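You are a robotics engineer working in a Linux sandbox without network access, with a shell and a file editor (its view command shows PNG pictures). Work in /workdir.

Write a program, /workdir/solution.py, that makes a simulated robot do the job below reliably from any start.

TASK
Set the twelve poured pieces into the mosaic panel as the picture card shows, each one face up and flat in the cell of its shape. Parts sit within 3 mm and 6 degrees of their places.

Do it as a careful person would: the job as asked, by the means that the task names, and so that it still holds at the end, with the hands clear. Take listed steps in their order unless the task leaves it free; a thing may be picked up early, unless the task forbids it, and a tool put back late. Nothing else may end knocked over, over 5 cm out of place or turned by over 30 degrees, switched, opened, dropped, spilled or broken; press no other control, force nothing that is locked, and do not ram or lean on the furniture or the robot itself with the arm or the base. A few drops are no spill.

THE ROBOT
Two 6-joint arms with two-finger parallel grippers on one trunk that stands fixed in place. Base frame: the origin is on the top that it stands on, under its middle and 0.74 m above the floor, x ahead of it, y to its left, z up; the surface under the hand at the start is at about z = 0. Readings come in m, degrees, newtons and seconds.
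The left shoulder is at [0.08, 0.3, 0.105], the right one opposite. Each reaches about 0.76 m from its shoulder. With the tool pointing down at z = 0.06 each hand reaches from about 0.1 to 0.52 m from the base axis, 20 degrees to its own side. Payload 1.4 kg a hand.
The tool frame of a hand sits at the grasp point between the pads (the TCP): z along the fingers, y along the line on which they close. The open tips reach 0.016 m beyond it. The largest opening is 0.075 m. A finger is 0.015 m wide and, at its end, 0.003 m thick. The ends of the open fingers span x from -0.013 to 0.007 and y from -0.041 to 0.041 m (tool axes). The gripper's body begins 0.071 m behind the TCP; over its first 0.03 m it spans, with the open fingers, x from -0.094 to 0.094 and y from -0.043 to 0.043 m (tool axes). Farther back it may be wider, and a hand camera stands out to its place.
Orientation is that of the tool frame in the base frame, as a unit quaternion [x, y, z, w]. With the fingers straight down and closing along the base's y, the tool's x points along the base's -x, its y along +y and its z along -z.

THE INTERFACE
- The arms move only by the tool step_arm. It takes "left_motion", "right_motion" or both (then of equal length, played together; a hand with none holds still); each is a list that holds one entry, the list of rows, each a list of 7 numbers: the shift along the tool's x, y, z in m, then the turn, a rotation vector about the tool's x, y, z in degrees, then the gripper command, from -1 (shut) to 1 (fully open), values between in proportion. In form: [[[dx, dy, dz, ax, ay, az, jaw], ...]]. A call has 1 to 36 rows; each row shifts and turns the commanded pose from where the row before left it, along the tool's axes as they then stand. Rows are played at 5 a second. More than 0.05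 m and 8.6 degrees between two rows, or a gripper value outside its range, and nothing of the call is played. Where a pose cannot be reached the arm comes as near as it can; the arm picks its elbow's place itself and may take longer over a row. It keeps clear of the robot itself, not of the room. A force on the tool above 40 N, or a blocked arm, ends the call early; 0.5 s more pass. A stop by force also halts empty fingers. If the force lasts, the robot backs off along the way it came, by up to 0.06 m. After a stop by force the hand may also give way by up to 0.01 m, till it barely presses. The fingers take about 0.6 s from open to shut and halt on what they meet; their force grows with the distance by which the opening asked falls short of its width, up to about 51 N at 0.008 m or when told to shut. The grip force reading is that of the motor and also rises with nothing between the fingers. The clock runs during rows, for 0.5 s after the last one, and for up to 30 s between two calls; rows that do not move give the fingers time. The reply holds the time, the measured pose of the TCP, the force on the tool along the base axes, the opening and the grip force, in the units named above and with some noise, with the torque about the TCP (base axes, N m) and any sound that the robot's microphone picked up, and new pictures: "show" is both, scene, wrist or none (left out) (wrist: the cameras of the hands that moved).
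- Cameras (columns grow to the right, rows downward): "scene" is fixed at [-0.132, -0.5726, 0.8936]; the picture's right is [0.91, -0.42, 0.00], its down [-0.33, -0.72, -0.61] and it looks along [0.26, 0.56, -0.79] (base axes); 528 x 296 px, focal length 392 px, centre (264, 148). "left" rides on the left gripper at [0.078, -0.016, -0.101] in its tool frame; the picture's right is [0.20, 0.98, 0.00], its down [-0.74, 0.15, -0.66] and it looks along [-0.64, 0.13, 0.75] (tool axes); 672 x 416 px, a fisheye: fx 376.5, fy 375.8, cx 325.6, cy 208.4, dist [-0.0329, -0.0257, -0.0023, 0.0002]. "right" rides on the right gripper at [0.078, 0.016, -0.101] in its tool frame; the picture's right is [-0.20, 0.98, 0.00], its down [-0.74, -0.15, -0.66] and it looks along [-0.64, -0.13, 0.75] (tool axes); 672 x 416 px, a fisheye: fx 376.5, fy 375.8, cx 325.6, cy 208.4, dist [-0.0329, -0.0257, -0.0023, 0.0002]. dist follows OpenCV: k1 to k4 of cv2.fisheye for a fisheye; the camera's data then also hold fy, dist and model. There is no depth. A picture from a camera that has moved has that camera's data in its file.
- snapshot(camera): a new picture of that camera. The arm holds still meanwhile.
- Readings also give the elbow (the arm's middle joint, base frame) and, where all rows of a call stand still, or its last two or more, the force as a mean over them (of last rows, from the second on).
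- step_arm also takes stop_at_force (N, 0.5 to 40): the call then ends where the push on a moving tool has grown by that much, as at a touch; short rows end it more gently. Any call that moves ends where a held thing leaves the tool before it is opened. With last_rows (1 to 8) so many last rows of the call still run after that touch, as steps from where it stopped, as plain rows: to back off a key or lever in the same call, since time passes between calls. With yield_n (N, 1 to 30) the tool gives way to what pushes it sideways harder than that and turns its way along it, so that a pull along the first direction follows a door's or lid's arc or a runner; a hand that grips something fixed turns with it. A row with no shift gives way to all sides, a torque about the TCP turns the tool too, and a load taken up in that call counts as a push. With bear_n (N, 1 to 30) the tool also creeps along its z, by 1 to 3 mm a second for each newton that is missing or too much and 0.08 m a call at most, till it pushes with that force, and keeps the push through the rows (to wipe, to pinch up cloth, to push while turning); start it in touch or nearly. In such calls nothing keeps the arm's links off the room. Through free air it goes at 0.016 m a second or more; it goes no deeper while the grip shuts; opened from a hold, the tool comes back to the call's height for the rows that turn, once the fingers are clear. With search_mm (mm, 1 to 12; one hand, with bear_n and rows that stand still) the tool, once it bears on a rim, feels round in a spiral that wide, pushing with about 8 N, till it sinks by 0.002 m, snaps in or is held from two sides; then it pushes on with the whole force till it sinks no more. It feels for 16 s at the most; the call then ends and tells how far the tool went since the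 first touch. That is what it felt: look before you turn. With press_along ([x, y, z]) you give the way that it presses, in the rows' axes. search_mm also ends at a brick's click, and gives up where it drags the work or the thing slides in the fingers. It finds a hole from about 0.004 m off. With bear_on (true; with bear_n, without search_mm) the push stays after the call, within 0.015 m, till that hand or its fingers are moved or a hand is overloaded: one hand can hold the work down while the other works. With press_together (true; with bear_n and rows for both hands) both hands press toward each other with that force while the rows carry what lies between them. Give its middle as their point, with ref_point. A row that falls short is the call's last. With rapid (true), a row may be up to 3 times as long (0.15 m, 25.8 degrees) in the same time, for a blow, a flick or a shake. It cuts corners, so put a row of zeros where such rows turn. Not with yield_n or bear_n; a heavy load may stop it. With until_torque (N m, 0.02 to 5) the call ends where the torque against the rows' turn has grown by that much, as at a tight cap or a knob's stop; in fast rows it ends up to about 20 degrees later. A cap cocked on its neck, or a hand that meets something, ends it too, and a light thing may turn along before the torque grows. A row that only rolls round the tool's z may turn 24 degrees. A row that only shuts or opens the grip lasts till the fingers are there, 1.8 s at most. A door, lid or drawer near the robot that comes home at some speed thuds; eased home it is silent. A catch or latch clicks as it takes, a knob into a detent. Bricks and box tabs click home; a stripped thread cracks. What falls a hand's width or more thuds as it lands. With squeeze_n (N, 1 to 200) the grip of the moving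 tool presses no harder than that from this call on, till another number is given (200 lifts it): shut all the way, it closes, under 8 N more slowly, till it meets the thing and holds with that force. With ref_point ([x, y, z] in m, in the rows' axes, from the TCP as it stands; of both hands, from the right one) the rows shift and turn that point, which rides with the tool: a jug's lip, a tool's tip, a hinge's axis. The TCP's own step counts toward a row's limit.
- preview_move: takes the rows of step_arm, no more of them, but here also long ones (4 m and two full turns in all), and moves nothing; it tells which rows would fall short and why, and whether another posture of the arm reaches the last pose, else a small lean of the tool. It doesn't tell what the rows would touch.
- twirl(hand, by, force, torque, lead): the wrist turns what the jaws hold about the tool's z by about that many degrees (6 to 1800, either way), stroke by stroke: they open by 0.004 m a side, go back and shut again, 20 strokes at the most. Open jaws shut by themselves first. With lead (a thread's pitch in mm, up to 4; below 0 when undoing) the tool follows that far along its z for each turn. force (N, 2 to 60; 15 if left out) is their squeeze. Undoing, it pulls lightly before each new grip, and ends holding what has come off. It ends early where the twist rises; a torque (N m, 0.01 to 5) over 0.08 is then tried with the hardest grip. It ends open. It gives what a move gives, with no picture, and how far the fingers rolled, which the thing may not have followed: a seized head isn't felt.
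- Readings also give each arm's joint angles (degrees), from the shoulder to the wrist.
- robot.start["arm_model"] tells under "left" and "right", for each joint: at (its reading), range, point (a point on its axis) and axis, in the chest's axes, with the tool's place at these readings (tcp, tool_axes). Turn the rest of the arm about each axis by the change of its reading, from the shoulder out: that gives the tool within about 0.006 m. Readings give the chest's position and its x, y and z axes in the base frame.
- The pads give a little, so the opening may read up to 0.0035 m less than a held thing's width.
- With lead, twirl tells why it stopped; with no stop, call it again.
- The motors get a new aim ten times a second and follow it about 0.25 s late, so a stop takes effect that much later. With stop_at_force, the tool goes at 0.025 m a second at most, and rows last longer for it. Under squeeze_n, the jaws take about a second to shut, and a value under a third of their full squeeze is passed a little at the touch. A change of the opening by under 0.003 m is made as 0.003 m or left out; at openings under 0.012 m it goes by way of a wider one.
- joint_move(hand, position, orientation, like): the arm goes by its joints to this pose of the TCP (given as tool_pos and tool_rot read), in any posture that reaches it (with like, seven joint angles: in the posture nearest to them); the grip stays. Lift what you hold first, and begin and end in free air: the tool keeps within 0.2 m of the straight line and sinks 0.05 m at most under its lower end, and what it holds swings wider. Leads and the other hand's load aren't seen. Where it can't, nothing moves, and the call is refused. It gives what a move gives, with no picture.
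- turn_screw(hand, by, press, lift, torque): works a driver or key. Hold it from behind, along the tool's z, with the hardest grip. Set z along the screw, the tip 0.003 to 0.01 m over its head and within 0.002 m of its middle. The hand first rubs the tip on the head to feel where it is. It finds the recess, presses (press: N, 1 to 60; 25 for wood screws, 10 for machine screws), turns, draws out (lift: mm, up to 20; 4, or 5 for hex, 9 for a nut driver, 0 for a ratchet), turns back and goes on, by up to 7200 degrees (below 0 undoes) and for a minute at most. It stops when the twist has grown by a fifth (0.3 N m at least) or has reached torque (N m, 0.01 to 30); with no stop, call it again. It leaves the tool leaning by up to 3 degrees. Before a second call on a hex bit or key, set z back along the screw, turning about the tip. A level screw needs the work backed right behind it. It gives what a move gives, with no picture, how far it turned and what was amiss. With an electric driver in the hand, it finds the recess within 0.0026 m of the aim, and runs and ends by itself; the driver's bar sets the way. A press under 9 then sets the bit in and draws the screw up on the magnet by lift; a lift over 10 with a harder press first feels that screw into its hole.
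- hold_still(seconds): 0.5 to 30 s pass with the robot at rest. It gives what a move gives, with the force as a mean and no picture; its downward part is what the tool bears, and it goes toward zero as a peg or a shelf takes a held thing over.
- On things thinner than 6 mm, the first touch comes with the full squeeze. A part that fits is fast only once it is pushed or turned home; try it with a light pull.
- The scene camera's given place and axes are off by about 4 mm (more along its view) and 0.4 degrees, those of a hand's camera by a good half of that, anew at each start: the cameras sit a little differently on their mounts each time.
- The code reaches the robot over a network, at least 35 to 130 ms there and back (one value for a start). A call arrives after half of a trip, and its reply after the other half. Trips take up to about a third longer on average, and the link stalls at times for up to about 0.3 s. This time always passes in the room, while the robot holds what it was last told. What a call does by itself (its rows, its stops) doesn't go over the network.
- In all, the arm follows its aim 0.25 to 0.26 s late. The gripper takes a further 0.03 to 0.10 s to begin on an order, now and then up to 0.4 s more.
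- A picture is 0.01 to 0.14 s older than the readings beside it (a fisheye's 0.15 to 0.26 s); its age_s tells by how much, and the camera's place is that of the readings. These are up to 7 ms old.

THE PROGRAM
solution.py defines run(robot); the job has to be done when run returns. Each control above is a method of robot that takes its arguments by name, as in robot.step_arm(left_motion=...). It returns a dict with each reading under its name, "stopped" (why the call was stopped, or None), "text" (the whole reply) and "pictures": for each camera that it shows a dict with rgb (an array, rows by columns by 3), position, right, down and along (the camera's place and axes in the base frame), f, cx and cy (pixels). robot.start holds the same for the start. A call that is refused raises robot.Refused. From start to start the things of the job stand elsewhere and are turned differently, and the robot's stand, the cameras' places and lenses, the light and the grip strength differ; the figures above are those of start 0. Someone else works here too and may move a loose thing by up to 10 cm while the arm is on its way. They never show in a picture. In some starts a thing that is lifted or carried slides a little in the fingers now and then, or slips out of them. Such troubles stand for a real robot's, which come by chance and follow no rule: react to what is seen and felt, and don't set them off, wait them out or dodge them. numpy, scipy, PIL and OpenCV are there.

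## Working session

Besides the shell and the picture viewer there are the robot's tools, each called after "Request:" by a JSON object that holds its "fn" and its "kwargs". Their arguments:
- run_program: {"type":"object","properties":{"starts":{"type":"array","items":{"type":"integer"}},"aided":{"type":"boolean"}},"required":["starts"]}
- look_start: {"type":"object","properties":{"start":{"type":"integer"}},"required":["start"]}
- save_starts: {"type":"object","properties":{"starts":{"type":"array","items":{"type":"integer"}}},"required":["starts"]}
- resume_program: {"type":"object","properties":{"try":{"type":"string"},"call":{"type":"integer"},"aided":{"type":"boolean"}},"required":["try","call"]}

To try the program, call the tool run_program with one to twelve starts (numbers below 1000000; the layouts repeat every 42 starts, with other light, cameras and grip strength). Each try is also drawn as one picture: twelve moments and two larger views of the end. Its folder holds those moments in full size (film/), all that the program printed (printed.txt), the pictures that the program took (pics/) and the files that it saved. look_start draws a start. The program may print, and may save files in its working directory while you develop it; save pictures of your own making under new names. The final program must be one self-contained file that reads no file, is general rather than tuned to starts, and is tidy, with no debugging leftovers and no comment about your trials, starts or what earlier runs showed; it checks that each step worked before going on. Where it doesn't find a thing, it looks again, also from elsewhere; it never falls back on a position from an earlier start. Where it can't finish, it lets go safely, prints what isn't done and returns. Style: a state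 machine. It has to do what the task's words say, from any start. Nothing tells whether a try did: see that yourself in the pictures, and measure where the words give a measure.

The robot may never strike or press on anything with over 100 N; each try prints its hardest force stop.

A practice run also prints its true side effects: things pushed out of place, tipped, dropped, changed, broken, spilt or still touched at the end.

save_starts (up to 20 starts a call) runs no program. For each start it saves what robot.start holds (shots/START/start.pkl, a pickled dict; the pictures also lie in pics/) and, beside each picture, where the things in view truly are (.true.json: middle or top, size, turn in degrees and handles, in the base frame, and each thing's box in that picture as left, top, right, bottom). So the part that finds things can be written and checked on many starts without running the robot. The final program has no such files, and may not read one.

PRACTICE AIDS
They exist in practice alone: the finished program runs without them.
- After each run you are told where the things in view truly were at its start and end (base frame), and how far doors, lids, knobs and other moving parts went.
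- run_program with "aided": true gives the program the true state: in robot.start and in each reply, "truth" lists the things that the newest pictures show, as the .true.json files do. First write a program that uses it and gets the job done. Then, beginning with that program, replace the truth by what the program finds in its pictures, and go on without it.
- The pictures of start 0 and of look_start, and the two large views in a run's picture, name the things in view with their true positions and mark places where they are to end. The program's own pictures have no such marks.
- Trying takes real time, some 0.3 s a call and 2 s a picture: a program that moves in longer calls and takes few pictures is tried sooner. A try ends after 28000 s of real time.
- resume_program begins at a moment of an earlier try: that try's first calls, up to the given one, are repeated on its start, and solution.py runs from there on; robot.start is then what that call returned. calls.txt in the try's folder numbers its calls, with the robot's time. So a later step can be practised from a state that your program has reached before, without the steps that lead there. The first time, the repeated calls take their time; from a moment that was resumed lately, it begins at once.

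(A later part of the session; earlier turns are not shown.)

```bash
cd /workdir; cat src/a_geometry.py src/b_model.py
```

```text
"""Sets the twelve poured pieces into the mosaic panel.

The hand cameras find the panel, the card and the pieces. Each piece is taken by its upper
rim, steered over its cell by sight, let in and looked at again. Lengths are in metres and
angles in radians unless a name says otherwise; poses are 4 x 4 matrices.
"""
import collections
import contextlib
import copy
import functools
import itertools

import cv2
import numpy as np
from scipy.spatial import ConvexHull
from scipy.spatial.transform import Rotation

cv2.setNumThreads(1)
MM = 0.001
DEG = np.pi / 180


# ---------------------------------------------------------------- poses

def turn(vector):
    return cv2.Rodrigues(np.asarray(vector, float))[0]


def turn_vector(matrix):
    return Rotation.from_matrix(matrix).as_rotvec()


def about_x(a):
    return np.array([[1, 0, 0], [0, np.cos(a), -np.sin(a)], [0, np.sin(a), np.cos(a)]])


def about_y(a):
    return np.array([[np.cos(a), 0, np.sin(a)], [0, 1, 0], [-np.sin(a), 0, np.cos(a)]])


def about_z(a):
    return np.array([[np.cos(a), -np.sin(a), 0], [np.sin(a), np.cos(a), 0], [0, 0, 1]])


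def pose(rotation=np.eye(3), position=(0, 0, 0)):
    result = np.eye(4)
    result[:3, :3], result[:3, 3] = rotation, position
    return result


def shift(x=0.0, y=0.0, z=0.0):
    return pose(position=(x, y, z))


def lying(x, y, yaw, z=0.0):
    """The pose of a thing that lies level."""
    return pose(about_z(yaw), (x, y, z))


def raised(p, by):
    return shift(z=by) @ p


def inverse(p):
    return pose(p[:3, :3].T, -p[:3, :3].T @ p[:3, 3])


def moved(p, points):
    return points @ p[:3, :3].T + p[:3, 3]


def nudged(p, step):
    """A pose after a step (shift, then rotation vector) along its own axes."""
    return p @ pose(turn(step[3:]), step[:3])


def step_between(a, b):
    d = inverse(a) @ b
    return np.r_[d[:3, 3], turn_vector(d[:3, :3])]


def apart(a, b, distance, angle):
    """Whether two poses differ by more than a distance or an angle."""
    step = step_between(a, b)
    return length(step[:3]) > distance or length(step[3:]) > angle


def yaw_of(p):
    return np.arctan2(p[1, 0] - p[0, 1], p[0, 0] + p[1, 1])


def tilt_of(p):
    return np.arccos(np.clip(p[2, 2], -1, 1))


def levelled(p, z=0.0):
    return lying(p[0, 3], p[1, 3], yaw_of(p), z)


def length(vectors):
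    return np.linalg.norm(vectors, axis=-1)


def unit(vectors):
    return vectors / (length(vectors)[..., None] + 1e-12)


def at_height(points, z):
    return np.concatenate([points, np.full(points.shape[:-1] + (1,), z)], axis=-1)


def lattice(xs, ys):
    return np.stack(np.meshgrid(xs, ys, indexing="ij"), -1)


def spread(a, b, gap, trim=0.0):
    """Evenly spaced points from a to b, leaving out a length at either end."""
    span = length(b - a)
    count = max(1, int((span - 2 * trim) / gap) + 1)
    part = np.linspace(trim, span - trim, count) / span if count > 1 else np.array([0.5])
    return a + (b - a) * part[:, None]


class Polygon:
    """A convex outline with its corners listed anticlockwise; side i starts at corner i."""

    def __init__(self, corners):
        self.corners = np.array(corners, float)
        self.ends = np.roll(self.corners, -1, axis=0)
        along = unit(self.ends - self.corners)
        self.normals = np.c_[along[:, 1], -along[:, 0]]
        self.offsets = (self.normals * self.corners).sum(1)

    def outside(self, points):
        """How far points lie beyond the outline; below zero within it."""
        return (points[..., :2] @ self.normals.T - self.offsets).max(-1)

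    def inset(self, by):
        pairs = [[i - 1, i] for i in range(len(self.corners))]
        return Polygon([np.linalg.solve(self.normals[p], self.offsets[p] - by) for p in pairs])

    def middle(self):
        weights = self.corners[:, 0] * self.ends[:, 1] - self.corners[:, 1] * self.ends[:, 0]
        return weights @ (self.corners + self.ends) / (3 * weights.sum())

    def rim(self, gap):
        return np.concatenate([spread(a, b, gap) for a, b in zip(self.corners, self.ends)])

    def fill(self, gap, margin):
        points = lattice(*[np.arange(-0.04, 0.04, gap)] * 2)
        return points[self.outside(points) < -margin]


def rectangle(x, y):
    return Polygon([(-x, -y), (x, -y), (x, y), (-x, y)])


class Solid:
    """A convex body: its faces, and points along its edges for finding it in a picture."""

    def __init__(self, corners, gap=1.5 * MM, trim=1.5 * MM, shortest=4 * MM):
        self.corners = np.array(corners, float)
        hull = ConvexHull(self.corners)
        self.planes = np.unique(hull.equations.round(7), axis=0)
        rows = []
        for face, plane, others in zip(hull.simplices, hull.equations, hull.neighbors):
            for k in range(3):
                left, right = plane[:3], hull.equations[others[k], :3]
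                a, b = self.corners[np.delete(face, k)]
                if left @ right < 0.999 and length(b - a) > shortest:
                    along = unit(np.cross(left, right))
                    rows += [(p, along, left, right) for p in spread(a, b, gap, trim)]
        self.edges = np.array(rows).reshape(-1, 4, 3)

    def outside(self, points):
        return (points @ self.planes[:, :3].T + self.planes[:, 3]).max(-1)

    def hides(self, eye, points, margin=0.0):
        """Which points lie in or behind the body for an eye; all in the body's frame."""
        start = self.planes[:, :3] @ eye + self.planes[:, 3] - margin
        rate = (points - eye) @ self.planes[:, :3].T + 1e-12
        crossing = -start / rate
        enters = np.where(rate < 0, crossing, 0).max(1).clip(0)
        return enters < np.where(rate > 0, crossing, 1).min(1).clip(max=1)

    def top(self, frame, points):
        """How high the body, at a pose, reaches over points of the table."""
        normals = self.planes[:, :3] @ frame[:3, :3].T + 1e-9
        crossing = ((frame[:3, 3] - points * (1, 1, 0)) @ normals.T - self.planes[:, 3]) / normals[:, 2]
        top = np.where(normals[:, 2] > 0, crossing, np.inf).min(-1)
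        return top * (top > np.where(normals[:, 2] > 0, -np.inf, crossing).max(-1))


def prism(outline, low, high, bevel=0.0):
    """The corners of an upright prism, its upper edge bevelled."""
    levels = [at_height(outline.corners, low), at_height(outline.corners, high - bevel)]
    return np.concatenate(levels + ([at_height(outline.inset(bevel).corners, high)] if bevel else []))


def contour(edges, eye):
    """The edge points, with their directions, that make up a body's outline for an eye."""
    sight = eye - edges[:, 0]
    keep = ((sight * edges[:, 2]).sum(1) > 0) & ((sight * edges[:, 3]).sum(1) <= 0)
    return edges[keep, :2]


# ---------------------------------------------------------------- the things of the job

# Where the panel's ribs meet, in mm from its middle, and the junctions round each cell.
JUNCTIONS = dict(
    A=(-100, -75), B=(-49.4, -75), C=(-13.1, -75), D=(53, -75), E=(100, -75), F=(100, -19.3),
    G=(100, 41.35), H=(100, 75), I=(38, 75), J=(-3.2, 75), K=(-57.7, 75), L=(-100, 75),
    M=(-100, 25.8), N=(-100, -22.8), a=(-62.1, 34.15), b=(-46.1, 22.2), c=(-44.8, -14.1),
    d=(-60.85, -28), e=(-8.6, 36), f=(10.2, 15.7), g=(46.7, 19.1), h=(52.5, 29.4),
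    i=(59.7, -14.1), j=(42.8, -37.65), k=(0.25, -30.8), l=(-3.7, -24.05))
CELL_RIMS = "ABdN BCklcd CDjk DEFij NdcbaM clfeb lkjigf iFGhg MaKL abeJK efghIJ hGHI".split()

# The picture on the card, row by row from the top: a letter for the hue of each 5 mm
# square, in steps of 15 degrees from a (pink) over f (yellow) and q (blue) to u (violet).
PICTURE = """
    ttuutrqqpoooooomkiijjjkiggffffgffeeeeeee ttuutrrqpoooooomkiijjjkiggffffgfeeeeeeee
    ttuusqrqoooooonljiijjjkjggfgfgffeeeeeeee tuutsqqqonoooonljiikjjkjggfgfffeeeeeeeee
    uuutsqqqonoooonlkjikkjjkhggggfeeeeeeeeee uuutrqqqonooooomlkjjjkjkigggffeeeeeeeedd
    uuutrqqqpnoooooomlkjjjjjjgggggeeeeeeeedd uuutrqqqpoooooooonmlkjjjkhggggeeeeeeedcc
    uuutsqrqponoooooooonnljjjigggfeeeeeedccc uuttsqqqrpnoooooooooonkjjjggggeeeeeedccc
    uutttrqqqqqonooooooooomjjjggggeeeeeecccc tttttsqqqqqpoonnoooooonjjjggffeeeeedcccc
    tttttsqqqqqqqppppoonoonkjkggggeeeeedcccc qrstttrqqrqqqrqqqppnoonkjkgggfeeeedccccc
    qqqrssrqqqrqqqqrrqpooomjjjgggfeeeedccccc qqqqqqqqqqqrqrqqrqooonljjhgffeeeeedccccc
    qqqqqqqqqqqrqqqqqooolllkigggfeeeedcccccc oopqqqqqqqrqqqqpoooojjkjgggffeeeedcccccc
    ooooopqqqqppoppooomljjkggggfeeeedccccccb oooooooopooppponnmkkjhggggfeeeedccccccba
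    ooonnooooopppolklkkjhggggfeeeeedcccccbaa oonooooopoonnmjjkmigffffffeeeedcccccbbaa
    ooooonmmmmmmlkkkihggffffeeeeeecccccbbaaa noonmmljkmllllligggffffeeeeeedcccccbaaaa
    ooomklllmlmmkihhgggggfeeeeeeedccccbaaaaa oonkjllllkljihhggggffeeeeeedcccccbbaaaaa
    oomkikklmkjhggggggffeeeeeeecccccbbaaaabb onljjjjkkiggggggggfeeeeeeeecccdcbaaaaaba
    omkijjjkjhggggggggeeeeeeeedcccccbbaaabaa nmjijijkiggffggggfeeeeeeedcccccbbbaaabaa
""".split()
HUES = np.array([[ord(letter) - ord("a") for letter in row] for row in PICTURE]) * 15 * DEG

THICKNESS = 16 * MM
BEVEL = 1.2 * MM
INSET = 2.2 * MM
FLOOR = 14 * MM
RIB_TOP = 21 * MM
RIB_SECTION = np.array([(1.28, 14), (1.0, 20.65), (0.75, 20.95)]) * MM
BOARD = rectangle(111.8 * MM, 86.8 * MM)
BOARD_SOLID = Solid([*prism(BOARD, 2.4 * MM, FLOOR, 1.2 * MM), *at_height(BOARD.inset(1.8 * MM).corners, 0)],
                    gap=4 * MM, trim=4 * MM, shortest=0.05)
RIB_FIELD = rectangle(101 * MM, 76 * MM)
RIB_FIELD_SOLID = Solid(prism(RIB_FIELD, FLOOR, RIB_TOP), shortest=1)


def hue_at(points):
    """The picture's hue, as a unit vector, at points of the panel."""
    row = np.clip((75 * MM - points[..., 1]) / (5 * MM), 0, 29).astype(int)
    column = np.clip((100 * MM + points[..., 0]) / (5 * MM), 0, 39).astype(int)
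    return np.stack([np.cos(HUES[row, column]), np.sin(HUES[row, column])], -1)


def paint(hues):
    """A hue and its threefold angle, so that a product tells near hues from the same."""
    angle, strength = np.arctan2(hues[..., 1:], hues[..., :1]), length(hues)[..., None]
    return np.concatenate([hues, strength * np.cos(3 * angle), strength * np.sin(3 * angle)], -1)


def rib_solid(a, b):
    across = unit(np.array([b[1] - a[1], a[0] - b[0]]))
    corners = [(*(end + side * half * across), z) for end in (a, b) for side in (-1, 1) for half, z in RIB_SECTION]
    return Solid(corners, gap=3 * MM, trim=4 * MM, shortest=10 * MM)


RIBS = [[np.array(JUNCTIONS[name]) * MM for name in ends]
        for ends in sorted({min(rim[i - 1], rim[i]) + max(rim[i - 1], rim[i])
                            for rim in CELL_RIMS for i in range(len(rim))})]
RIB_EDGES = np.concatenate([rib_solid(a, b).edges for a, b in RIBS])


class Shape:
    """One piece. Its frame has the panel's axes and lies under its middle.

    Its face and sides are painted, its back is bare. Its rests are the poses in which it can
    lie on a table: face up, face down and, with its face toward x, on a side.
    """

    def __init__(self, rim):
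        self.cell = Polygon([np.array(JUNCTIONS[name]) * MM for name in rim])
        middle = self.cell.inset(INSET).middle()
        self.seat = shift(*middle, FLOOR)
        self.outline = outline = Polygon(self.cell.inset(INSET).corners - middle)
        self.solid = Solid(prism(outline, 0, THICKNESS, BEVEL))
        self.lid = Solid([*at_height(outline.corners, THICKNESS - BEVEL),
                          *at_height(outline.inset(BEVEL).corners, THICKNESS)], gap=2.5 * MM)
        self.core = Solid(prism(outline.inset(0.5 * MM), 0, THICKNESS - 0.6 * MM, BEVEL), shortest=1)
        self.rests = [np.eye(4), pose(about_x(np.pi), (0, 0, THICKNESS))]
        self.perches = []
        face = outline.fill(5 * MM, 2 * MM)
        patches = [(at_height(face, THICKNESS), (0, 0, 1)), (at_height(face, 0), (0, 0, -1))]
        for a, b, (x, y), offset in zip(outline.corners, outline.ends, outline.normals, outline.offsets):
            patches += [(at_height(spread(a, b, 4.5 * MM, 2 * MM), z * THICKNESS), (x, y, 0)) for z in (0.2, 0.5, 0.8)]
            if min((a - b) @ a, (b - a) @ b) > 6 * MM * length(a - b):
                self.rests.append(pose([(0, 0, 1), (-y, x, 0), (-x, -y, 0)], (-THICKNESS / 2, 0, offset)))
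            far = -(outline.corners @ (x, y)).min()
            lean = np.arcsin((RIB_TOP - FLOOR) / (far + offset))
            self.perches.append(nudged(shift(2.5 * MM * x, 2.5 * MM * y, far * np.sin(lean)), (0, 0, 0, lean * y, -lean * x, 0)))
        self.skin = np.concatenate([points for points, _ in patches])
        self.normals = np.concatenate([np.tile(normal, (len(points), 1)) for points, normal in patches])
        self.paint = paint(self.hues(self.skin)) * (self.normals[:, 2:] >= 0)

    def hues(self, points):
        return hue_at(points[..., :2] + self.seat[:2, 3])

    def rest_nearest(self, place):
        return int(np.argmax([place[2, :3] @ rest[2, :3] for rest in self.rests]))

    def misfit(self, place):
        """How far the piece, at a pose on the panel, stands over its seat: sideways, and its highest corner."""
        corners = moved(inverse(self.seat) @ place, at_height(self.outline.corners, 0))
        return self.outline.outside(corners).max(), corners[:, 2].max()


FACE_UP, FACE_DOWN = 0, 1
SHAPES = [Shape(rim) for rim in CELL_RIMS]

# The card leans back from its foot; its frame has x along the foot and y away from the robot.
CARD_SCALE = 1.47
CARD_PICTURE = pose(about_x(60 * DEG), (0, 0, 0.006)) @ shift(y=0.132)
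CARD_SOLID = Solid([(x, y, z) for x in (-0.21, 0.21) for y, z in ((0, 0), (0, 0.008), (0.148, 0.265), (0.193, 0))], shortest=1)
CARD_EDGES = np.array([(moved(CARD_PICTURE, at_height(point * CARD_SCALE, 0)), CARD_PICTURE[:3, :2] @ unit(a - b))
                       for field in (shape.cell.inset(1.2 * MM) for shape in SHAPES)
                       for a, b in zip(field.corners, field.ends) if length(a - b) > 0.012
                       for point in spread(a, b, 3 * MM, 3 * MM)])
BOTTLE_RADIUS, BOTTLE_HEIGHT = 0.027, 0.186


# ---------------------------------------------------------------- the hand

OPEN = 75 * MM
TIP = 16 * MM
# A finger's cross-sections from the tip upward: z, x from, x to, thickness (mm, tool axes).
FINGER = np.array([(16, -7.2, 5.3, 3.2), (-12.3, -28.5, 6.2, 7.6), (-44, -55, 6.5, 20.4),
                   (-62, -70, 7, 23)]) * MM


def hand_solids(opening):
    """The parts of the hand that its camera sees, in the tool's frame."""
    parts = [[(x, side * (opening / 2 + y), z) for z, *span, thick in FINGER[k:k + 2]
              for x in span for y in (0, thick)] for side in (-1, 1) for k in range(3)]
    wide = max(opening / 2 + 0.024, 0.045)
    parts.append(list(itertools.product((-0.096, 0.006), (-wide, wide), (-0.09, -0.067))))
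    return [Solid(corners, shortest=1) for corners in parts]


def finger_contour(opening):
    """Points and directions along the outline of both fingers, as the camera sees it."""
    (z0, back, front, end), (z1, back1, front1, knee), (z2, _, front2, root) = FINGER[:3]
    chain = np.array([(back1, 0.5 * MM, z1), (back, 0.5 * MM, z0), (front, 0.5 * MM, z0),
                      (front, end, z0), (front1, knee, z1), (front2, root, z2)]) + (0, opening / 2, 0)
    return np.array([(point, side * unit(a - b)) for side in (-1, 1)
                     for a, b in zip(chain[:-1] * (1, side, 1), chain[1:] * (1, side, 1))
                     for point in spread(a, b, 0.5 * MM if length(a - b) < 5 * MM else 2 * MM, 0.7 * MM)])
```

```bash
cd /workdir; cat src/c_vision.py
```

```text
# ---------------------------------------------------------------- pictures

OPPONENTS = np.array([[0.71, -0.71, 0], [0.41, 0.41, -0.82], [0.35, 0.35, 0.35]], np.float32)
# Kinds of edge by what lies within: the cue that falls there, by how many pixels it may be off, its weight.
VIVID, DARK, GOLD, LIT, BARE = range(5)
CUE, SLOP, WEIGHT = np.array([0, 1, 2, 3, 2]), np.array([1.2, 1.2, 1.2, 1.8, 1.5]), np.array([1, 1, 1, 1, 0.3])


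def sample(image, uv):
    """An image's values at any array of pixel positions."""
    flat = uv.reshape(-1, 2).astype(np.float32)
    grid = np.pad(flat, ((0, 512 - len(flat) % 512), (0, 0))).reshape(-1, 512, 2)
    values = cv2.remap(image, grid, None, cv2.INTER_LINEAR, borderMode=cv2.BORDER_REPLICATE)
    return values.reshape(-1, *image.shape[2:])[:len(flat)].reshape(uv.shape[:-1] + image.shape[2:])


def ramp(value, low, high):
    return np.clip((value - low) / (high - low), 0, 1)


def doubt_of(sideways, height, tilt, yaw):
    """The covariance of a pose from standard deviations in mm and degrees."""
    return np.diag(np.square([sideways * MM, sideways * MM, height * MM, tilt * DEG, tilt * DEG, yaw * DEG]))


class View:
    """An arm's newest picture and the cues drawn from its colours; points are in the tool's frame."""

    def __init__(self, arm):
        picture = arm.picture
        self.arm, self.side, self.joints, self.opening = arm, arm.side, arm.joints, arm.opening
        self.hand = hand_solids(arm.opening)
        self.focal = np.array([picture["f"], picture["fy"]])
        self.centre = np.array([picture["cx"], picture["cy"]])
        self.lens = [*picture["dist"][::-1], 1]
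        rgb = cv2.GaussianBlur(np.asarray(picture["rgb"], np.float32), (0, 0), 0.6)
        self.size = np.array(rgb.shape[1::-1])
        self.colour = rgb @ OPPONENTS.T
        red, green, blue = cv2.split(np.log(rgb + 10))
        warm, yellow = red - green, (red + green) / 2 - blue
        vivid = ramp(np.hypot(warm - 0.12, yellow - yellow.clip(-0.1, 0.42)), 0.13, 0.42)
        gold = ramp(yellow - np.abs(warm - 0.2).clip(0.2) + 0.2, 0.25, 0.8)
        bright = np.maximum(np.maximum(red, green), blue)
        self.cues = cv2.merge([vivid, -1.5 * bright, gold, vivid + 0.8 * bright])
        bare = ((vivid < 0.1) & (yellow > 0.18) & (bright > np.percentile(bright, 40)))
        usual = np.median(bright[bare]) if bare.any() else np.median(bright)
        white = ramp(-np.hypot(warm, yellow), -0.22, -0.12) * ramp(bright - usual, -0.3, 0.05)
        self.tones = (255 * cv2.merge([vivid, ramp(usual - bright, 0.3, 0.55), white])).astype(np.uint8)

    def eye(self, frame=np.eye(4)):
        return (inverse(frame) @ self.arm.camera)[:3, 3]

    def looks_down_on(self, frame):
        return self.eye(frame)[2] > 0.42 * length(self.eye(frame)) - 0.04

    def pixels(self, points):
        points = moved(inverse(self.arm.camera), points)
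        radius = np.hypot(points[..., 0], points[..., 1]) + 1e-12
        angle = np.arctan2(radius, points[..., 2])
        bent = np.where(angle < 1.2, angle * np.polyval(self.lens, angle ** 2), 10)
        return points[..., :2] * (bent / radius)[..., None] * self.focal + self.centre

    def frames(self, uv, border=4):
        return ((uv > border) & (uv < self.size - 1 - border)).all(-1) & (
            length((uv - self.centre) / self.focal) < 0.92)

    def shows(self, points, bodies=()):
        """Which points are in the picture, hidden neither by the hand nor by (solid, pose) bodies."""
        shown = self.frames(self.pixels(points))
        for solid in self.hand:
            shown[shown] = ~solid.hides(self.eye(), points[shown], 1.5 * MM)
        for solid, frame in bodies:
            shown[shown] = ~solid.hides(self.eye(frame), moved(inverse(frame), points[shown]), 0.4 * MM)
        return shown

    def hues(self, points):
        """The hue at points as a vector, as long as the colour is vivid."""
        uv = self.pixels(points)
        return unit(sample(self.colour, uv)[..., :2]) * sample(self.tones, uv)[..., :1] / 255

    def brightness(self, points):
        return sample(self.colour, self.pixels(points))[..., 2]

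    def tones_at(self, points):
        """How vivid, how dark and how white points look, each from 0 to 1."""
        return np.moveaxis(sample(self.tones, self.pixels(points)), -1, 0) / np.float32(255)

    def grain(self):
        tint = self.colour[..., :2] / (self.colour[..., 2:] + 20)
        return cv2.GaussianBlur(tint, (0, 0), 0.8) - cv2.GaussianBlur(tint, (0, 0), 3)

    def contrast(self):
        smooth = cv2.GaussianBlur(self.colour, (0, 0), 1)
        change = np.hypot(*map(length, np.gradient(smooth, axis=(0, 1))))
        return ramp(change / (smooth[..., 2] + 30), 0.02, 0.1)

    def pattern(self, points):
        """The fine marbling at a list of points, whatever the light, as one unit vector."""
        return unit(sample(self.grain, self.pixels(points)).reshape(*points.shape[:-2], -1))

    def edges_near(self, uv, normals, cue, reach):
        """Offsets and strengths of the three best edges along each normal, the cue falling."""
        side = int(np.clip(reach, 4, 8))
        steps = np.arange(-2 * reach - side, 2 * reach + side + 1) / 2
        across = np.c_[normals[:, 1], -normals[:, 0]][:, None]
        line = uv[:, None] + normals[:, None] * steps[:, None]
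        lines = np.stack([line - 1.2 * across, line, line + 1.2 * across])
        colour = sample(self.colour, lines).mean(0)
        sums = sample(self.cues, lines).mean(0)[np.arange(len(uv)), :, cue].cumsum(1)
        at = np.arange(side, len(steps) - side)
        fall = (sums[:, at - 1] - sums[:, at - side] - sums[:, at + side] + sums[:, at + 1]) / (side - 1)
        before, here, after = (length(colour[:, at + k + 2] - colour[:, at + k - 2]) for k in (-1, 0, 1))
        strength = (here > before) * (here >= after) * ramp(here, 3, 15) * (1 + here / 200)
        strength *= (0.35 if reach <= 2 else 0.03) + ramp(fall, 0.03, 0.4)
        offsets = steps[at] + 0.25 * (after - before) / np.maximum(2 * here - before - after, 1e-6)
        best = np.argsort(-strength, axis=1)[:, :3]
        return np.take_along_axis(offsets, best, 1).clip(-reach, reach), np.take_along_axis(strength, best, 1)


class Fit:
    """A body's pose, got by drawing its outline onto the picture's edges.

    outline(pose) gives the visible edge points with their directions, and the kind of each.
    The guess is trusted as far as its covariance, doubt, says. Edges are sought within the
    given reaches in pixels, one round each. support is the share of points that found one.
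    """

    def __init__(self, view, outline, guess, doubt, reaches, start=None):
        self.pose, self.support, self.count = guess if start is None else start, 0.0, 0
        self.information = np.zeros((6, 6))
        prior = np.linalg.inv(doubt)
        for reach in reaches:
            edges, kinds = outline(self.pose)
            points, along, self.count = edges[:, 0], edges[:, 1], len(edges)
            if self.count < 12:
                self.support = 0.0
                return
            uv, *beside = view.pixels(moved(self.pose, points + np.eye(4, 3, -1)[:, None] * 1e-5))
            slopes = (np.stack(beside, 1) - uv[:, None]) / 1e-5
            tangents = unit((slopes * along[..., None]).sum(1))
            normals = np.c_[-tangents[:, 1], tangents[:, 0]]
            rates = (slopes * normals[:, None]).sum(2)
            jacobian = np.c_[rates, np.cross(points, rates)]
            offsets, strengths = view.edges_near(uv, normals, CUE[kinds], reach)
            pull = prior @ step_between(guess, self.pose)
            step = np.zeros(6)
            for width in np.geomspace(reach / 2, max(0.5, reach / 6), 7):
                weights = strengths * np.exp(-0.5 * ((offsets - (jacobian @ step)[:, None]) / width) ** 2)
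                weights /= weights.sum(1, keepdims=True) + 0.15
                noise = (2.5 * width) ** 2
                self.information = jacobian.T @ (jacobian * weights.sum(1)[:, None]) / noise
                step = np.linalg.solve(self.information + prior, jacobian.T @ (weights * offsets).sum(1) / noise - pull)
            self.pose = nudged(self.pose, step)
            agrees = (strengths * (np.abs(offsets - (jacobian @ step)[:, None]) < SLOP[kinds, None])).max(1) > 0.3
            self.support = np.average(agrees, weights=WEIGHT[kinds])
            self.agrees, self.points = agrees, points  #D

    def merit(self):
        """The support, marked down where little of the body was in sight."""
        return self.support * min(1, self.count / 40)
```

```bash
cd /workdir; cat src/d_arm.py src/e_belief.py src/e_spot.py
```

```text
# ---------------------------------------------------------------- the arms

SIDES = {"left": 1, "right": -1}
DOWN = np.diag([-1.0, 1.0, -1.0])
LOWEST = np.array([-148, -88, 2, -88, 2, -118]) * DEG
HIGHEST = np.array([173, 118, 175, 88, 178, 118]) * DEG
UPPER_ARM, FOREARM, WRIST = 0.264, np.array([0.245, 0, 0.06]), 0.074
WRIST_TO_TOOL = np.array([0.044, 0, 0.1663])
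SHOULDER_OFFSET = 0.02
CRANK = np.arctan2(FOREARM[2], FOREARM[0])


def arm_base(side):
    return np.array([0.06, 0.3 * side, 0.105])


def skeleton(side, q):
    """Shoulder, elbow and both wrist joints, and the tool's pose, at six joint angles."""
    r = about_z(-side * q[0])
    shoulder = arm_base(side) + r[:, 0] * SHOULDER_OFFSET
    r = r @ about_y(q[1])
    elbow = shoulder + r[:, 2] * UPPER_ARM
    r = r @ about_y(q[2] - np.pi / 2)
    bend = elbow + r @ FOREARM
    r = r @ about_y(q[3] - np.pi / 2)
    wrist = bend - r[:, 2] * WRIST
    r = r @ about_x(side * (q[4] - np.pi / 2)) @ about_z(side * q[5]) @ DOWN
    return np.array([shoulder, elbow, bend, wrist]), pose(r, wrist + r @ WRIST_TO_TOOL)


def tool_at(side, q):
    return skeleton(side, q)[1]


def joints_for(side, tool):
    """The joint angles for a tool pose; beyond its reach the arm is taken as stretched."""
    wrist = tool[:3, 3] - tool[:3, :3] @ WRIST_TO_TOOL - arm_base(side)
    bearing = np.arctan2(wrist[1], wrist[0])
    r = about_z(-bearing) @ tool[:3, :3] @ DOWN
    pitch, roll = np.arctan2(r[0, 2], r[2, 2]), -np.arcsin(min(1, max(-1, r[1, 2])))
    out = np.hypot(wrist[0], wrist[1]) - SHOULDER_OFFSET + WRIST * np.sin(pitch)
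    up = wrist[2] + WRIST * np.cos(pitch)
    fore = length(FOREARM)
    elbow = np.arccos(min(1, max(-1, (out ** 2 + up ** 2 - UPPER_ARM ** 2 - fore ** 2) / (2 * UPPER_ARM * fore))))
    lift = np.arctan2(out, up) - np.arctan2(fore * np.sin(elbow), UPPER_ARM + fore * np.cos(elbow))
    return np.array([-side * bearing, lift, elbow + CRANK, pitch + np.pi - lift - elbow - CRANK,
                     np.pi / 2 + side * roll, side * np.arctan2(r[1, 0], r[1, 1])])


def slack(q):
    """How far the joints are from their ends, and the elbow from being nearly straight."""
    return min((q - LOWEST).min(), (HIGHEST - q).min(), (q[2] - CRANK - 15 * DEG) / 2)


def within_range(q):
    """The nearest posture that the joints can take; a stretched arm is drawn in."""
    bend = max(0, CRANK + 15 * DEG - q[2])
    return np.clip(q + bend * np.array([0, -0.5, 1, -0.5, 0, 0]), LOWEST, HIGHEST)


class Interrupted(Exception):
    """A move fell short: something was in the way, the reach ended or the load was lost."""


class Arm:
    """Drives one soft arm to readings of its joints: rows are queued, then played together."""

    FRICTION = np.array([0.15, 0.33, 0.22, 0.27, 0.3, 0.27]) * DEG

    def __init__(self, robot, hand):
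        self.robot, self.hand, self.side = robot, hand, SIDES[hand]
        self.sag = np.zeros(6)
        self.rows = []
        self.gap = OPEN
        self.read(robot.start)
        self.aim = self.tool
        axes = np.array([self.picture[name] for name in ("right", "down", "along")]).T
        self.camera = inverse(self.tool) @ pose(turn(turn_vector(axes)), self.picture["position"])

    def read(self, reply):
        self.tool = pose(Rotation.from_quat(reply[self.hand + "_tool_rot"]).as_matrix(), reply[self.hand + "_tool_pos"])
        self.joints = self.goal = joints_for(self.side, self.tool)
        self.opening = reply[self.hand + "_opening"]
        self.picture = reply.get("pictures", {}).get(self.hand)

    def jump(self, joints):
        """Goes through free air by the joints, after which the commanded pose is known exactly."""
        aim = tool_at(self.side, joints + self.sag)
        self.read(self.robot.joint_move(
            hand=self.hand, position=aim[:3, 3].tolist(), like=np.insert(joints / DEG, 2, 0).tolist(),
            orientation=Rotation.from_matrix(aim[:3, :3]).as_quat().tolist()))
        self.aim = aim

    def row(self, start, end):
        step = step_between(start, end)
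        return [*step[:3].tolist(), *(step[3:] / DEG).tolist(), 2 * min(float(self.gap), OPEN) / OPEN - 1]

    def can_follow(self, postures):
        """Whether the robot would take the arm through these postures, 36 at the most."""
        if self.rows:
            self.play(look=False)
        aims = [self.aim] + [tool_at(self.side, joints) for joints in postures]
        reply = self.robot.preview_move(**{self.hand + "_motion": [list(map(self.row, aims, aims[1:]))]})
        note("preview", reply["text"])  #D
        return "would fall short" not in reply["text"]

    def head_for(self, joints, stride=0.045, rows=1):
        """Queues a straight move, aimed beyond the goal by what friction will hold back."""
        if slack(joints) < -4 * DEG:
            raise Interrupted("the goal is beyond the joints' range")
        heading = np.clip((joints - self.goal) / (0.1 * DEG), -1, 1)
        step = step_between(self.aim, tool_at(self.side, joints + self.sag + self.FRICTION * heading))
        count = max(rows, int(length(step[:3]) / stride) + 1, int(length(step[3:]) / (8.4 * DEG)) + 1)
        aims = [nudged(self.aim, step * k / count) for k in range(count + 1)]
        self.rows += map(self.row, aims, aims[1:])
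        self.aim, self.goal = aims[-1], joints

    def wait(self, rows):
        self.rows += [self.row(self.aim, self.aim)] * rows

    def play(self, look=True, free=True):
        """Plays the queued rows and lets the arm settle. In free air it learns how it sags."""
        self.wait(2)
        rows, self.rows, goal = self.rows, [], self.goal
        while rows:
            part, rows = rows[:36], rows[36:]
            reply = self.robot.step_arm(**{self.hand + "_motion": [part]}, show="wrist" if look and not rows else "none")
            note("move", self.hand, self.joints, goal, joints_for(self.side, self.aim), self.sag.copy(), free)  #D
            self.read(reply)
            if reply["stopped"] or "out of reach" in reply["text"]:
                self.aim = self.tool
                raise Interrupted(reply["stopped"] or "out of reach")
        short = length((tool_at(self.side, goal) - self.tool)[:3, 3])
        force = length(reply.get(self.hand + "_mean force", reply[self.hand + "_ft_force"]))
        if short > 0.03 or free and short > 3 * MM and force > 7.5:
            raise Interrupted("something is in the way")
        if free:
            self.sag = np.clip(self.sag + 0.6 * (goal - self.joints), -1.7 * DEG, 1.7 * DEG)


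# ---------------------------------------------------------------- where things are

PIECES = set(range(len(SHAPES)))
PANEL, CARD = len(SHAPES), len(SHAPES) + 1


class Belief:
    """A Kalman filter over the places of the things and the errors of the arms' readings.

    An arm has six joint offsets, a fixed error of its tool's pose, and a passing one that
    fades as it moves. A thing has x, y and yaw.
    """

    JOINT_DOUBT = np.array([1, 1, 1.5, 2, 1.5, 2.5]) * DEG
    FIXED_DOUBT = np.array([3 * MM, 3 * MM, 2 * MM, DEG, DEG, DEG])
    PASSING_DOUBT = np.array([2 * MM, 2 * MM, 1.2 * MM, 0.7 * DEG, 0.7 * DEG, 0.7 * DEG])
    FIT_DOUBT, CARD_FIT_DOUBT = doubt_of(0.1, 0.15, 0.1, 0.1), doubt_of(4, 5, 2, 1)

    def __init__(self):
        doubt = np.r_[np.tile(np.r_[self.JOINT_DOUBT, self.FIXED_DOUBT, self.PASSING_DOUBT], 2), np.ones(3 * CARD + 3)]
        self.mean, self.covariance = np.zeros(len(doubt)), np.diag(doubt ** 2)
        self.last = {side: np.zeros(6) for side in SIDES.values()}
        self.known = set()

    @staticmethod
    def arm_slots(side):
        return np.arange(18) + (0 if side > 0 else 18)

    @staticmethod
    def thing_slots(thing):
        return np.arange(3) + 36 + 3 * thing

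    def place(self, thing):
        return lying(*self.mean[self.thing_slots(thing)])

    def enter(self, thing, place, doubt=0.03):
        """Takes a thing to lie at a place, whatever was known of it."""
        slots = self.thing_slots(thing)
        self.mean[slots] = place[0, 3], place[1, 3], yaw_of(place)
        self.covariance[slots] = self.covariance[:, slots] = 0
        self.covariance[slots, slots] = np.array([doubt, doubt, 15 * doubt]) ** 2
        self.known.add(thing)

    def loosen(self, thing, by):
        slots = self.thing_slots(thing)
        self.covariance[slots, slots] += np.array([by, by, 10 * by]) ** 2

    def fading(self, side, joints):
        return np.exp(-length(joints - self.last[side]) / (100 * DEG))

    def arm_at(self, side, joints):
        slots, keep = self.arm_slots(side)[12:], self.fading(side, joints) * 0.97
        self.mean[slots] *= keep
        self.covariance[slots] *= keep
        self.covariance[:, slots] *= keep
        self.covariance[slots, slots] += (1 - keep ** 2) * self.PASSING_DOUBT ** 2
        self.last[side] = joints

    def tool(self, side, joints):
        """The true pose of a tool at a reading of its joints."""
        errors = self.mean[self.arm_slots(side)]
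        return nudged(tool_at(side, joints + errors[:6]), errors[6:12] + errors[12:] * self.fading(side, joints))

    def joints(self, side, tool):
        """The reading at which a tool truly has a pose."""
        errors = self.mean[self.arm_slots(side)]
        passing = errors[12:] * self.fading(side, joints_for(side, tool) - errors[:6])
        return joints_for(side, tool @ inverse(nudged(np.eye(4), errors[6:12] + passing))) - errors[:6]

    def expect(self, side, thing):
        """A thing's pose in the tool's frame, the state's slots it depends on, and its slopes."""
        def seen(x):
            return inverse(nudged(tool_at(side, self.last[side] + x[:6]), x[6:12] + x[12:18])) @ lying(*x[18:])
        slots = np.r_[self.arm_slots(side), self.thing_slots(thing)]
        state = self.mean[slots]
        here = seen(state)
        changes = np.array([inverse(here) @ seen(state + d) for d in np.eye(21) * 1e-5]) / 1e-5
        return here, slots, np.c_[changes[:, :3, 3], changes[:, 2, 1], changes[:, 0, 2], changes[:, 1, 0]].T

    def doubt(self, side, thing):
        """The covariance of a thing's expected pose, along its own axes."""
        _, slots, slopes = self.expect(side, thing)
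        return slopes @ self.covariance[np.ix_(slots, slots)] @ slopes.T

    def update(self, side, thing, seen, information):
        """Takes in a thing's pose in the tool's frame; a big surprise means that it was moved."""
        noise = np.linalg.inv(information + np.eye(6)) + (self.CARD_FIT_DOUBT if thing == CARD else self.FIT_DOUBT)
        for _ in range(2):
            here, slots, slopes = self.expect(side, thing)
            surprise = step_between(here, seen)
            shared = self.covariance[:, slots] @ slopes.T
            weight = np.linalg.inv(slopes @ shared[slots] + noise)
            note("update", side, thing, surprise, surprise @ weight @ surprise)  #D
            if surprise @ weight @ surprise < 50:
                self.mean += shared @ weight @ surprise
                self.covariance -= shared @ weight @ shared.T
                self.covariance = (self.covariance + self.covariance.T) / 2
                return True
            self.enter(thing, self.tool(side, self.last[side]) @ seen)
        return False


# ---------------------------------------------------------------- spotting things in a picture

GRID = 4 * MM
TABLE = lattice(np.arange(-0.06, 0.8, GRID), np.arange(-0.75, 0.9, GRID))
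PATCH = lattice(*[np.arange(-12, 13) * GRID] * 2)
YAWS = np.arange(36) * 10 * DEG


def piece_template(shape, yaw):
    points = PATCH @ about_z(yaw)[:2, :2]
    beyond = shape.outline.outside(points)
    inside = ramp(-beyond, -GRID / 2, GRID / 2)
    template = np.dstack([inside - 0.7 * (1 - inside) * (beyond < 9 * MM),
                          0.5 * inside[..., None] * paint(shape.hues(points))])
    return template.ravel() / (template[..., 0].clip(0).sum() - template[..., 0].clip(max=0).sum() + inside.sum())


PIECE_TEMPLATES = np.array([piece_template(shape, yaw) for shape in SHAPES for yaw in YAWS], np.float32)


def peaks(image, width, least):
    """Rows and columns of the local maxima, highest first."""
    found = np.argwhere((image == cv2.dilate(image, np.ones((width, width), np.uint8))) & (image > least))
    kept = []
    for at in found[np.argsort(-image[tuple(found.T)])]:
        if all(length(at - other) > width / 2 for other in kept):
            kept.append(at)
    return kept


def piece_guesses(view, to_tool, bodies, height=0.0):
    """For each vivid patch at a height, the likeliest pieces with their places."""
    top, foot = (moved(to_tool, at_height(TABLE, height + z)) for z in (THICKNESS, 2 * MM))
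    shown = view.shows(top, bodies)
    vivid = np.minimum(view.tones_at(top)[0], view.tones_at(foot)[0]) * shown
    layers = np.dstack([2 * vivid - shown, paint(unit(view.hues(top)) * vivid[..., None])]).astype(np.float32)
    layers = np.pad(layers, ((15, 15), (15, 15), (0, 0)))
    steps = np.array(list(itertools.product(range(-3, 4), repeat=2)))
    for row, column in peaks(cv2.GaussianBlur(vivid, (0, 0), 3), 11, 0.45):
        patches = np.array([layers[r:r + 25, c:c + 25].ravel() for r, c in steps + (row + 3, column + 3)])
        scores = (patches @ PIECE_TEMPLATES.T).reshape(len(steps), len(SHAPES), len(YAWS))
        best = scores.max(0)
        best *= (best >= np.roll(best, 1, 1)) & (best >= np.roll(best, -1, 1))
        order = [np.unravel_index(k, best.shape) for k in np.argsort(-best, axis=None)[:4]]
        yield [(int(piece), lying(*(TABLE[row, column] + GRID * steps[scores[:, piece, k].argmax()]), YAWS[k], height))
               for piece, k in order if best[piece, k] > 0.4]


def likeness(view, piece, frame, bodies=()):
    """How well the colours on a piece at a pose agree with its part of the picture."""
    shape, points = SHAPES[piece], moved(frame, SHAPES[piece].skin)
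    facing = (unit(view.eye(frame) - shape.skin) * shape.normals).sum(1).clip(0) * view.shows(points, bodies)
    hues = view.hues(points)
    seen = paint(hues) * np.where(shape.normals[:, 2] < 0, ramp(length(hues), 0.8, 1), 1)[:, None]
    return (facing @ (seen * shape.paint).sum(1) + 2) / (facing @ (length(seen) * 2 ** 0.5 + 0.1 * length(shape.paint)) + 2)


def panel_guesses(view, to_tool):
    """(score, place) of the two patches most like the panel, empty or filled."""
    table = TABLE[::2, ::2]
    points = moved(to_tool, at_height(table, FLOOR))
    vivid, dark, _ = view.tones_at(points)
    covered = ((2 * np.maximum(vivid, dark) - 1) * view.shows(points)).astype(np.float32)
    scores = []
    for yaw in YAWS[:18]:
        beyond = BOARD.outside(lattice(*[np.arange(-21, 22) * 2 * GRID] * 2) @ about_z(yaw)[:2, :2])
        template = np.where(beyond < 0, 1, -1.5 * (beyond < 0.024)).astype(np.float32)
        scores.append(cv2.filter2D(covered, -1, template / np.abs(template).sum(), borderType=cv2.BORDER_CONSTANT))
    best, turned = np.max(scores, 0), np.argmax(scores, 0)
    return [(best[row, column], lying(*table[row, column], YAWS[turned[row, column]]))
            for row, column in peaks(best, 15, 0.2)[:2]]


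def card_guess(looks):
    """The card's frame from (view, base to tool) pairs: where the colours of its picture fit best."""
    points = lattice(np.linspace(-0.105, 0.105, 15), np.linspace(-0.08, 0.08, 9)).reshape(-1, 2)
    points = np.concatenate([points[RIB_FIELD.outside(points) < -3 * MM], RIB_FIELD.inset(3 * MM).rim(0.03),
                             RIB_FIELD.inset(-6 * MM).rim(0.03)])
    inside = RIB_FIELD.outside(points) < 0
    wanted, face = hue_at(points), moved(CARD_PICTURE, at_height(points * CARD_SCALE, 0))

    def score(places):
        spots = np.array([moved(lying(*place), face) for place in places])
        total = np.zeros(len(places))
        for view, to_tool in looks:
            seen = moved(to_tool, spots)
            vivid, dark, _ = view.tones_at(seen)
            agree = np.where(inside, (view.hues(seen) * wanted).sum(-1) - 0.5 * vivid - 0.2, 0.5 * (dark - vivid))
            total += (agree * view.shows(seen)).sum(1)
        return total

    places = np.array(list(itertools.product(np.arange(0.35, 0.8, 0.04), np.arange(-0.5, 0.6, 0.05),
                                             np.arange(-120, -59, 30) * DEG)))
    for step in (0.02, 0.01, 0.01, 0.005, 0.005, 0.0025):
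        best = places[score(places).argmax()]
        places = best + np.array(list(itertools.product((-1, 0, 1), repeat=3))) * (step, step, 8 * step)
    return lying(*places[score(places).argmax()])


def find_bottles(looks, card):
    """Where bottles stand: a light label between two bands of one vivid colour."""
    table = TABLE[::2, ::2]
    total, count = np.zeros(table.shape[:2], np.float32), np.zeros(table.shape[:2], np.float32)
    for view, to_tool in looks:
        out = unit(view.eye(to_tool)[:2] - table)
        front, across = table + out * BOTTLE_RADIUS, out[..., ::-1] * (0.014, -0.014)
        low, label, high = (np.array([moved(to_tool, at_height(front + side * across, z)) for side in (-1, 0, 1) for z in heights])
                            for heights in ((0.019, 0.041), (0.063, 0.089), (0.107, 0.117)))
        bands = (view.hues(low).mean(0) * view.hues(high).mean(0)).sum(-1).clip(0)
        lighter = ramp(view.brightness(label).mean(0) / (view.brightness(low).mean(0) + 1), 1, 1.3)
        shown = view.shows(low[2], [(CARD_SOLID, to_tool @ card)]) & view.shows(high[2])
        total += shown * bands * lighter * (1 - view.tones_at(label)[0].mean(0))
        count += shown
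    score = total / (count + 0.3)
    note("bottles", [(table[tuple(at)], score[tuple(at)], count[tuple(at)]) for at in peaks(score, 9, 0.1)])  #D
    return [table[row, column] for row, column in peaks(score, 9, 0.28)]


def find_clutter(looks):
    """The squares of the table that no view shows free of white, dark or vivid things."""
    free = np.zeros(TABLE.shape[:2], bool)
    for view, to_tool in looks:
        low, high = (moved(to_tool, at_height(TABLE, z)) for z in (0.012, 0.035))
        vivid, dark, _ = view.tones_at(low)
        free |= view.shows(low) & view.shows(high) & (np.maximum(np.maximum(vivid, dark), view.tones_at(high)[2]) < 0.6)
    return ~free


class Leftovers:
    """What a view shows round a point beyond the things that are known, as a map of one level.

    It rates poses of a piece, which lies anyhow, by how much of that they account for.
    """

    LEVEL, CELL, HALF = FLOOR + THICKNESS, 1.5 * MM, 150

    def __init__(self, view, to_tool, middle, panel, seated, bodies):
        self.eye, self.corner = view.eye(to_tool), middle - self.HALF * self.CELL
        points = at_height(lattice(*[np.arange(2 * self.HALF + 1) * self.CELL] * 2) + self.corner, self.LEVEL)
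        seen, on_table = moved(to_tool, points), moved(to_tool, self.carried(points, 0))
        self.shown, self.paint = view.shows(seen), paint(view.hues(seen)).astype(np.float32)
        self.contrast = sample(view.contrast, view.pixels(seen)) * self.shown
        pictured = (self.paint * paint(hue_at(moved(inverse(panel), points)))).sum(-1) > 0.7 * length(self.paint)
        self.novel = view.shows(on_table, bodies) & (view.shows(on_table, seated) | ~pictured)
        self.bare = -ramp(view.tones_at(seen)[0], 0.6, 1) - 0.5 * self.contrast

    def carried(self, points, z):
        """Points moved along the lines of sight to a height."""
        return self.eye + (points - self.eye) * ((self.eye[2] - z) / (self.eye[2] - points[..., 2:]).clip(0.01))

    def cells(self, points):
        cells = ((self.carried(points, self.LEVEL)[..., :2] - self.corner) / self.CELL + 0.5).astype(int).clip(0, 2 * self.HALF)
        return cells[..., 0], cells[..., 1]

    def vividness(self, points):
        return (length(self.paint) * self.novel)[self.cells(points)]

    def rate(self, shape, turns, positions, thinning):
        eyes = np.einsum("nij,ni->nj", turns, self.eye - positions)[:, None]
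        skin, normals, wanted, edges = (each[::thinning] for each in (shape.skin, shape.normals, shape.paint, shape.solid.edges[::3]))
        cells = self.cells(skin @ turns.transpose(0, 2, 1) + positions[:, None])
        match = ((self.paint[cells] * wanted).sum(-1) - 1).clip(-1)
        match = np.where(normals[:, 2] < 0, self.bare[cells], np.minimum(match, self.novel[cells]))
        facing = (unit(eyes - skin) * normals).sum(-1).clip(0) * self.shown[cells]
        contrast = cv2.GaussianBlur(self.contrast, (0, 0), 0.6 * thinning)
        contrast = contrast[self.cells(edges[:, 0] @ turns.transpose(0, 2, 1) + positions[:, None])]
        in_sight = ((eyes - edges[:, 0]) * edges[:, 2]).sum(-1) > 0
        return (facing * match).sum(1) / len(skin) * 4 + 0.5 * (contrast * in_sight).sum(1) / (in_sight.sum(1) + 1)


def fallen_guesses(maps, piece, middle, heights):
    """(rating, pose) of the best few ways in which a piece may lie round a point, on a relief.

    Random poses are rated by some maps of leftovers, and the best are varied by less and less.
    """
    shape, dice = SHAPES[piece], np.random.default_rng(0)
    ground = at_height(lattice(*[np.arange(-150, 151) * 1.5 * MM] * 2) + middle, 0)
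    relief, rests = heights(ground), np.array(shape.rests)
    feet = np.concatenate([at_height(points, z) for z in (0, THICKNESS)
                           for points in (shape.outline.inset(1.5 * MM).rim(3 * MM), shape.outline.fill(9 * MM, 5 * MM))])

    def dropped(samples):
        rest = rests[samples[:, 5].astype(int)]
        turns = Rotation.from_rotvec(at_height(samples[:, 3:5], 0)) * Rotation.from_euler("z", samples[:, 2:3])
        turns = turns.as_matrix() @ rest[:, :3, :3]
        under = feet @ turns.transpose(0, 2, 1) + at_height(samples[:, None, :2], 0)
        cells = ((under[..., :2] - middle) / (1.5 * MM) + 150.5).astype(int).clip(0, 300)
        return turns, np.c_[samples[:, :2], (relief[cells[..., 0], cells[..., 1]] - under[..., 2]).max(1)]

    def rate(samples, thinning):
        turns, positions = dropped(samples)
        return np.mean([each.rate(shape, turns, positions, thinning) for each in maps], 0) - 0.2 * length(samples[:, 3:5])

    likely = sum(each.vividness(ground + (relief[..., None] + 0.012) * (0, 0, 1)) for each in maps) ** 2
    likely = cv2.GaussianBlur(likely, (0, 0), 8) * np.exp(-(length(ground[..., :2] - middle) / 0.12) ** 2) + 1e-9
    count, finds = 2500, []
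    for rest in range(len(rests)):
        places = ground.reshape(-1, 3)[dice.choice(likely.size, count, p=likely.ravel() / likely.sum()), :2]
        tilts = dice.normal(size=(count, 2)) * dice.choice((0, 15 * DEG), (count, 1))
        samples = np.c_[places, dice.uniform(-np.pi, np.pi, count), tilts, np.full(count, rest)]
        for spread_mm, keep, thinning in ((4, 100, 5), (3, 50, 3), (2, 30, 3), (1.5, 20, 2), (1, 15, 1), (0.5, 10, 1)):
            best = samples[np.argsort(-rate(samples, thinning))[:keep]]
            steps = dice.normal(size=(keep * 12, 6)) * spread_mm * (MM, MM, 2.5 * DEG, 1.5 * DEG, 1.5 * DEG, 0)
            samples = np.concatenate([best, np.repeat(best, 12, 0) + steps])
        ratings = rate(samples, 1)
        finds.append((ratings.max(), pose(*[each[0] for each in dropped(samples[[ratings.argmax()]])])))
    return sorted(finds, key=lambda find: -find[0])
```

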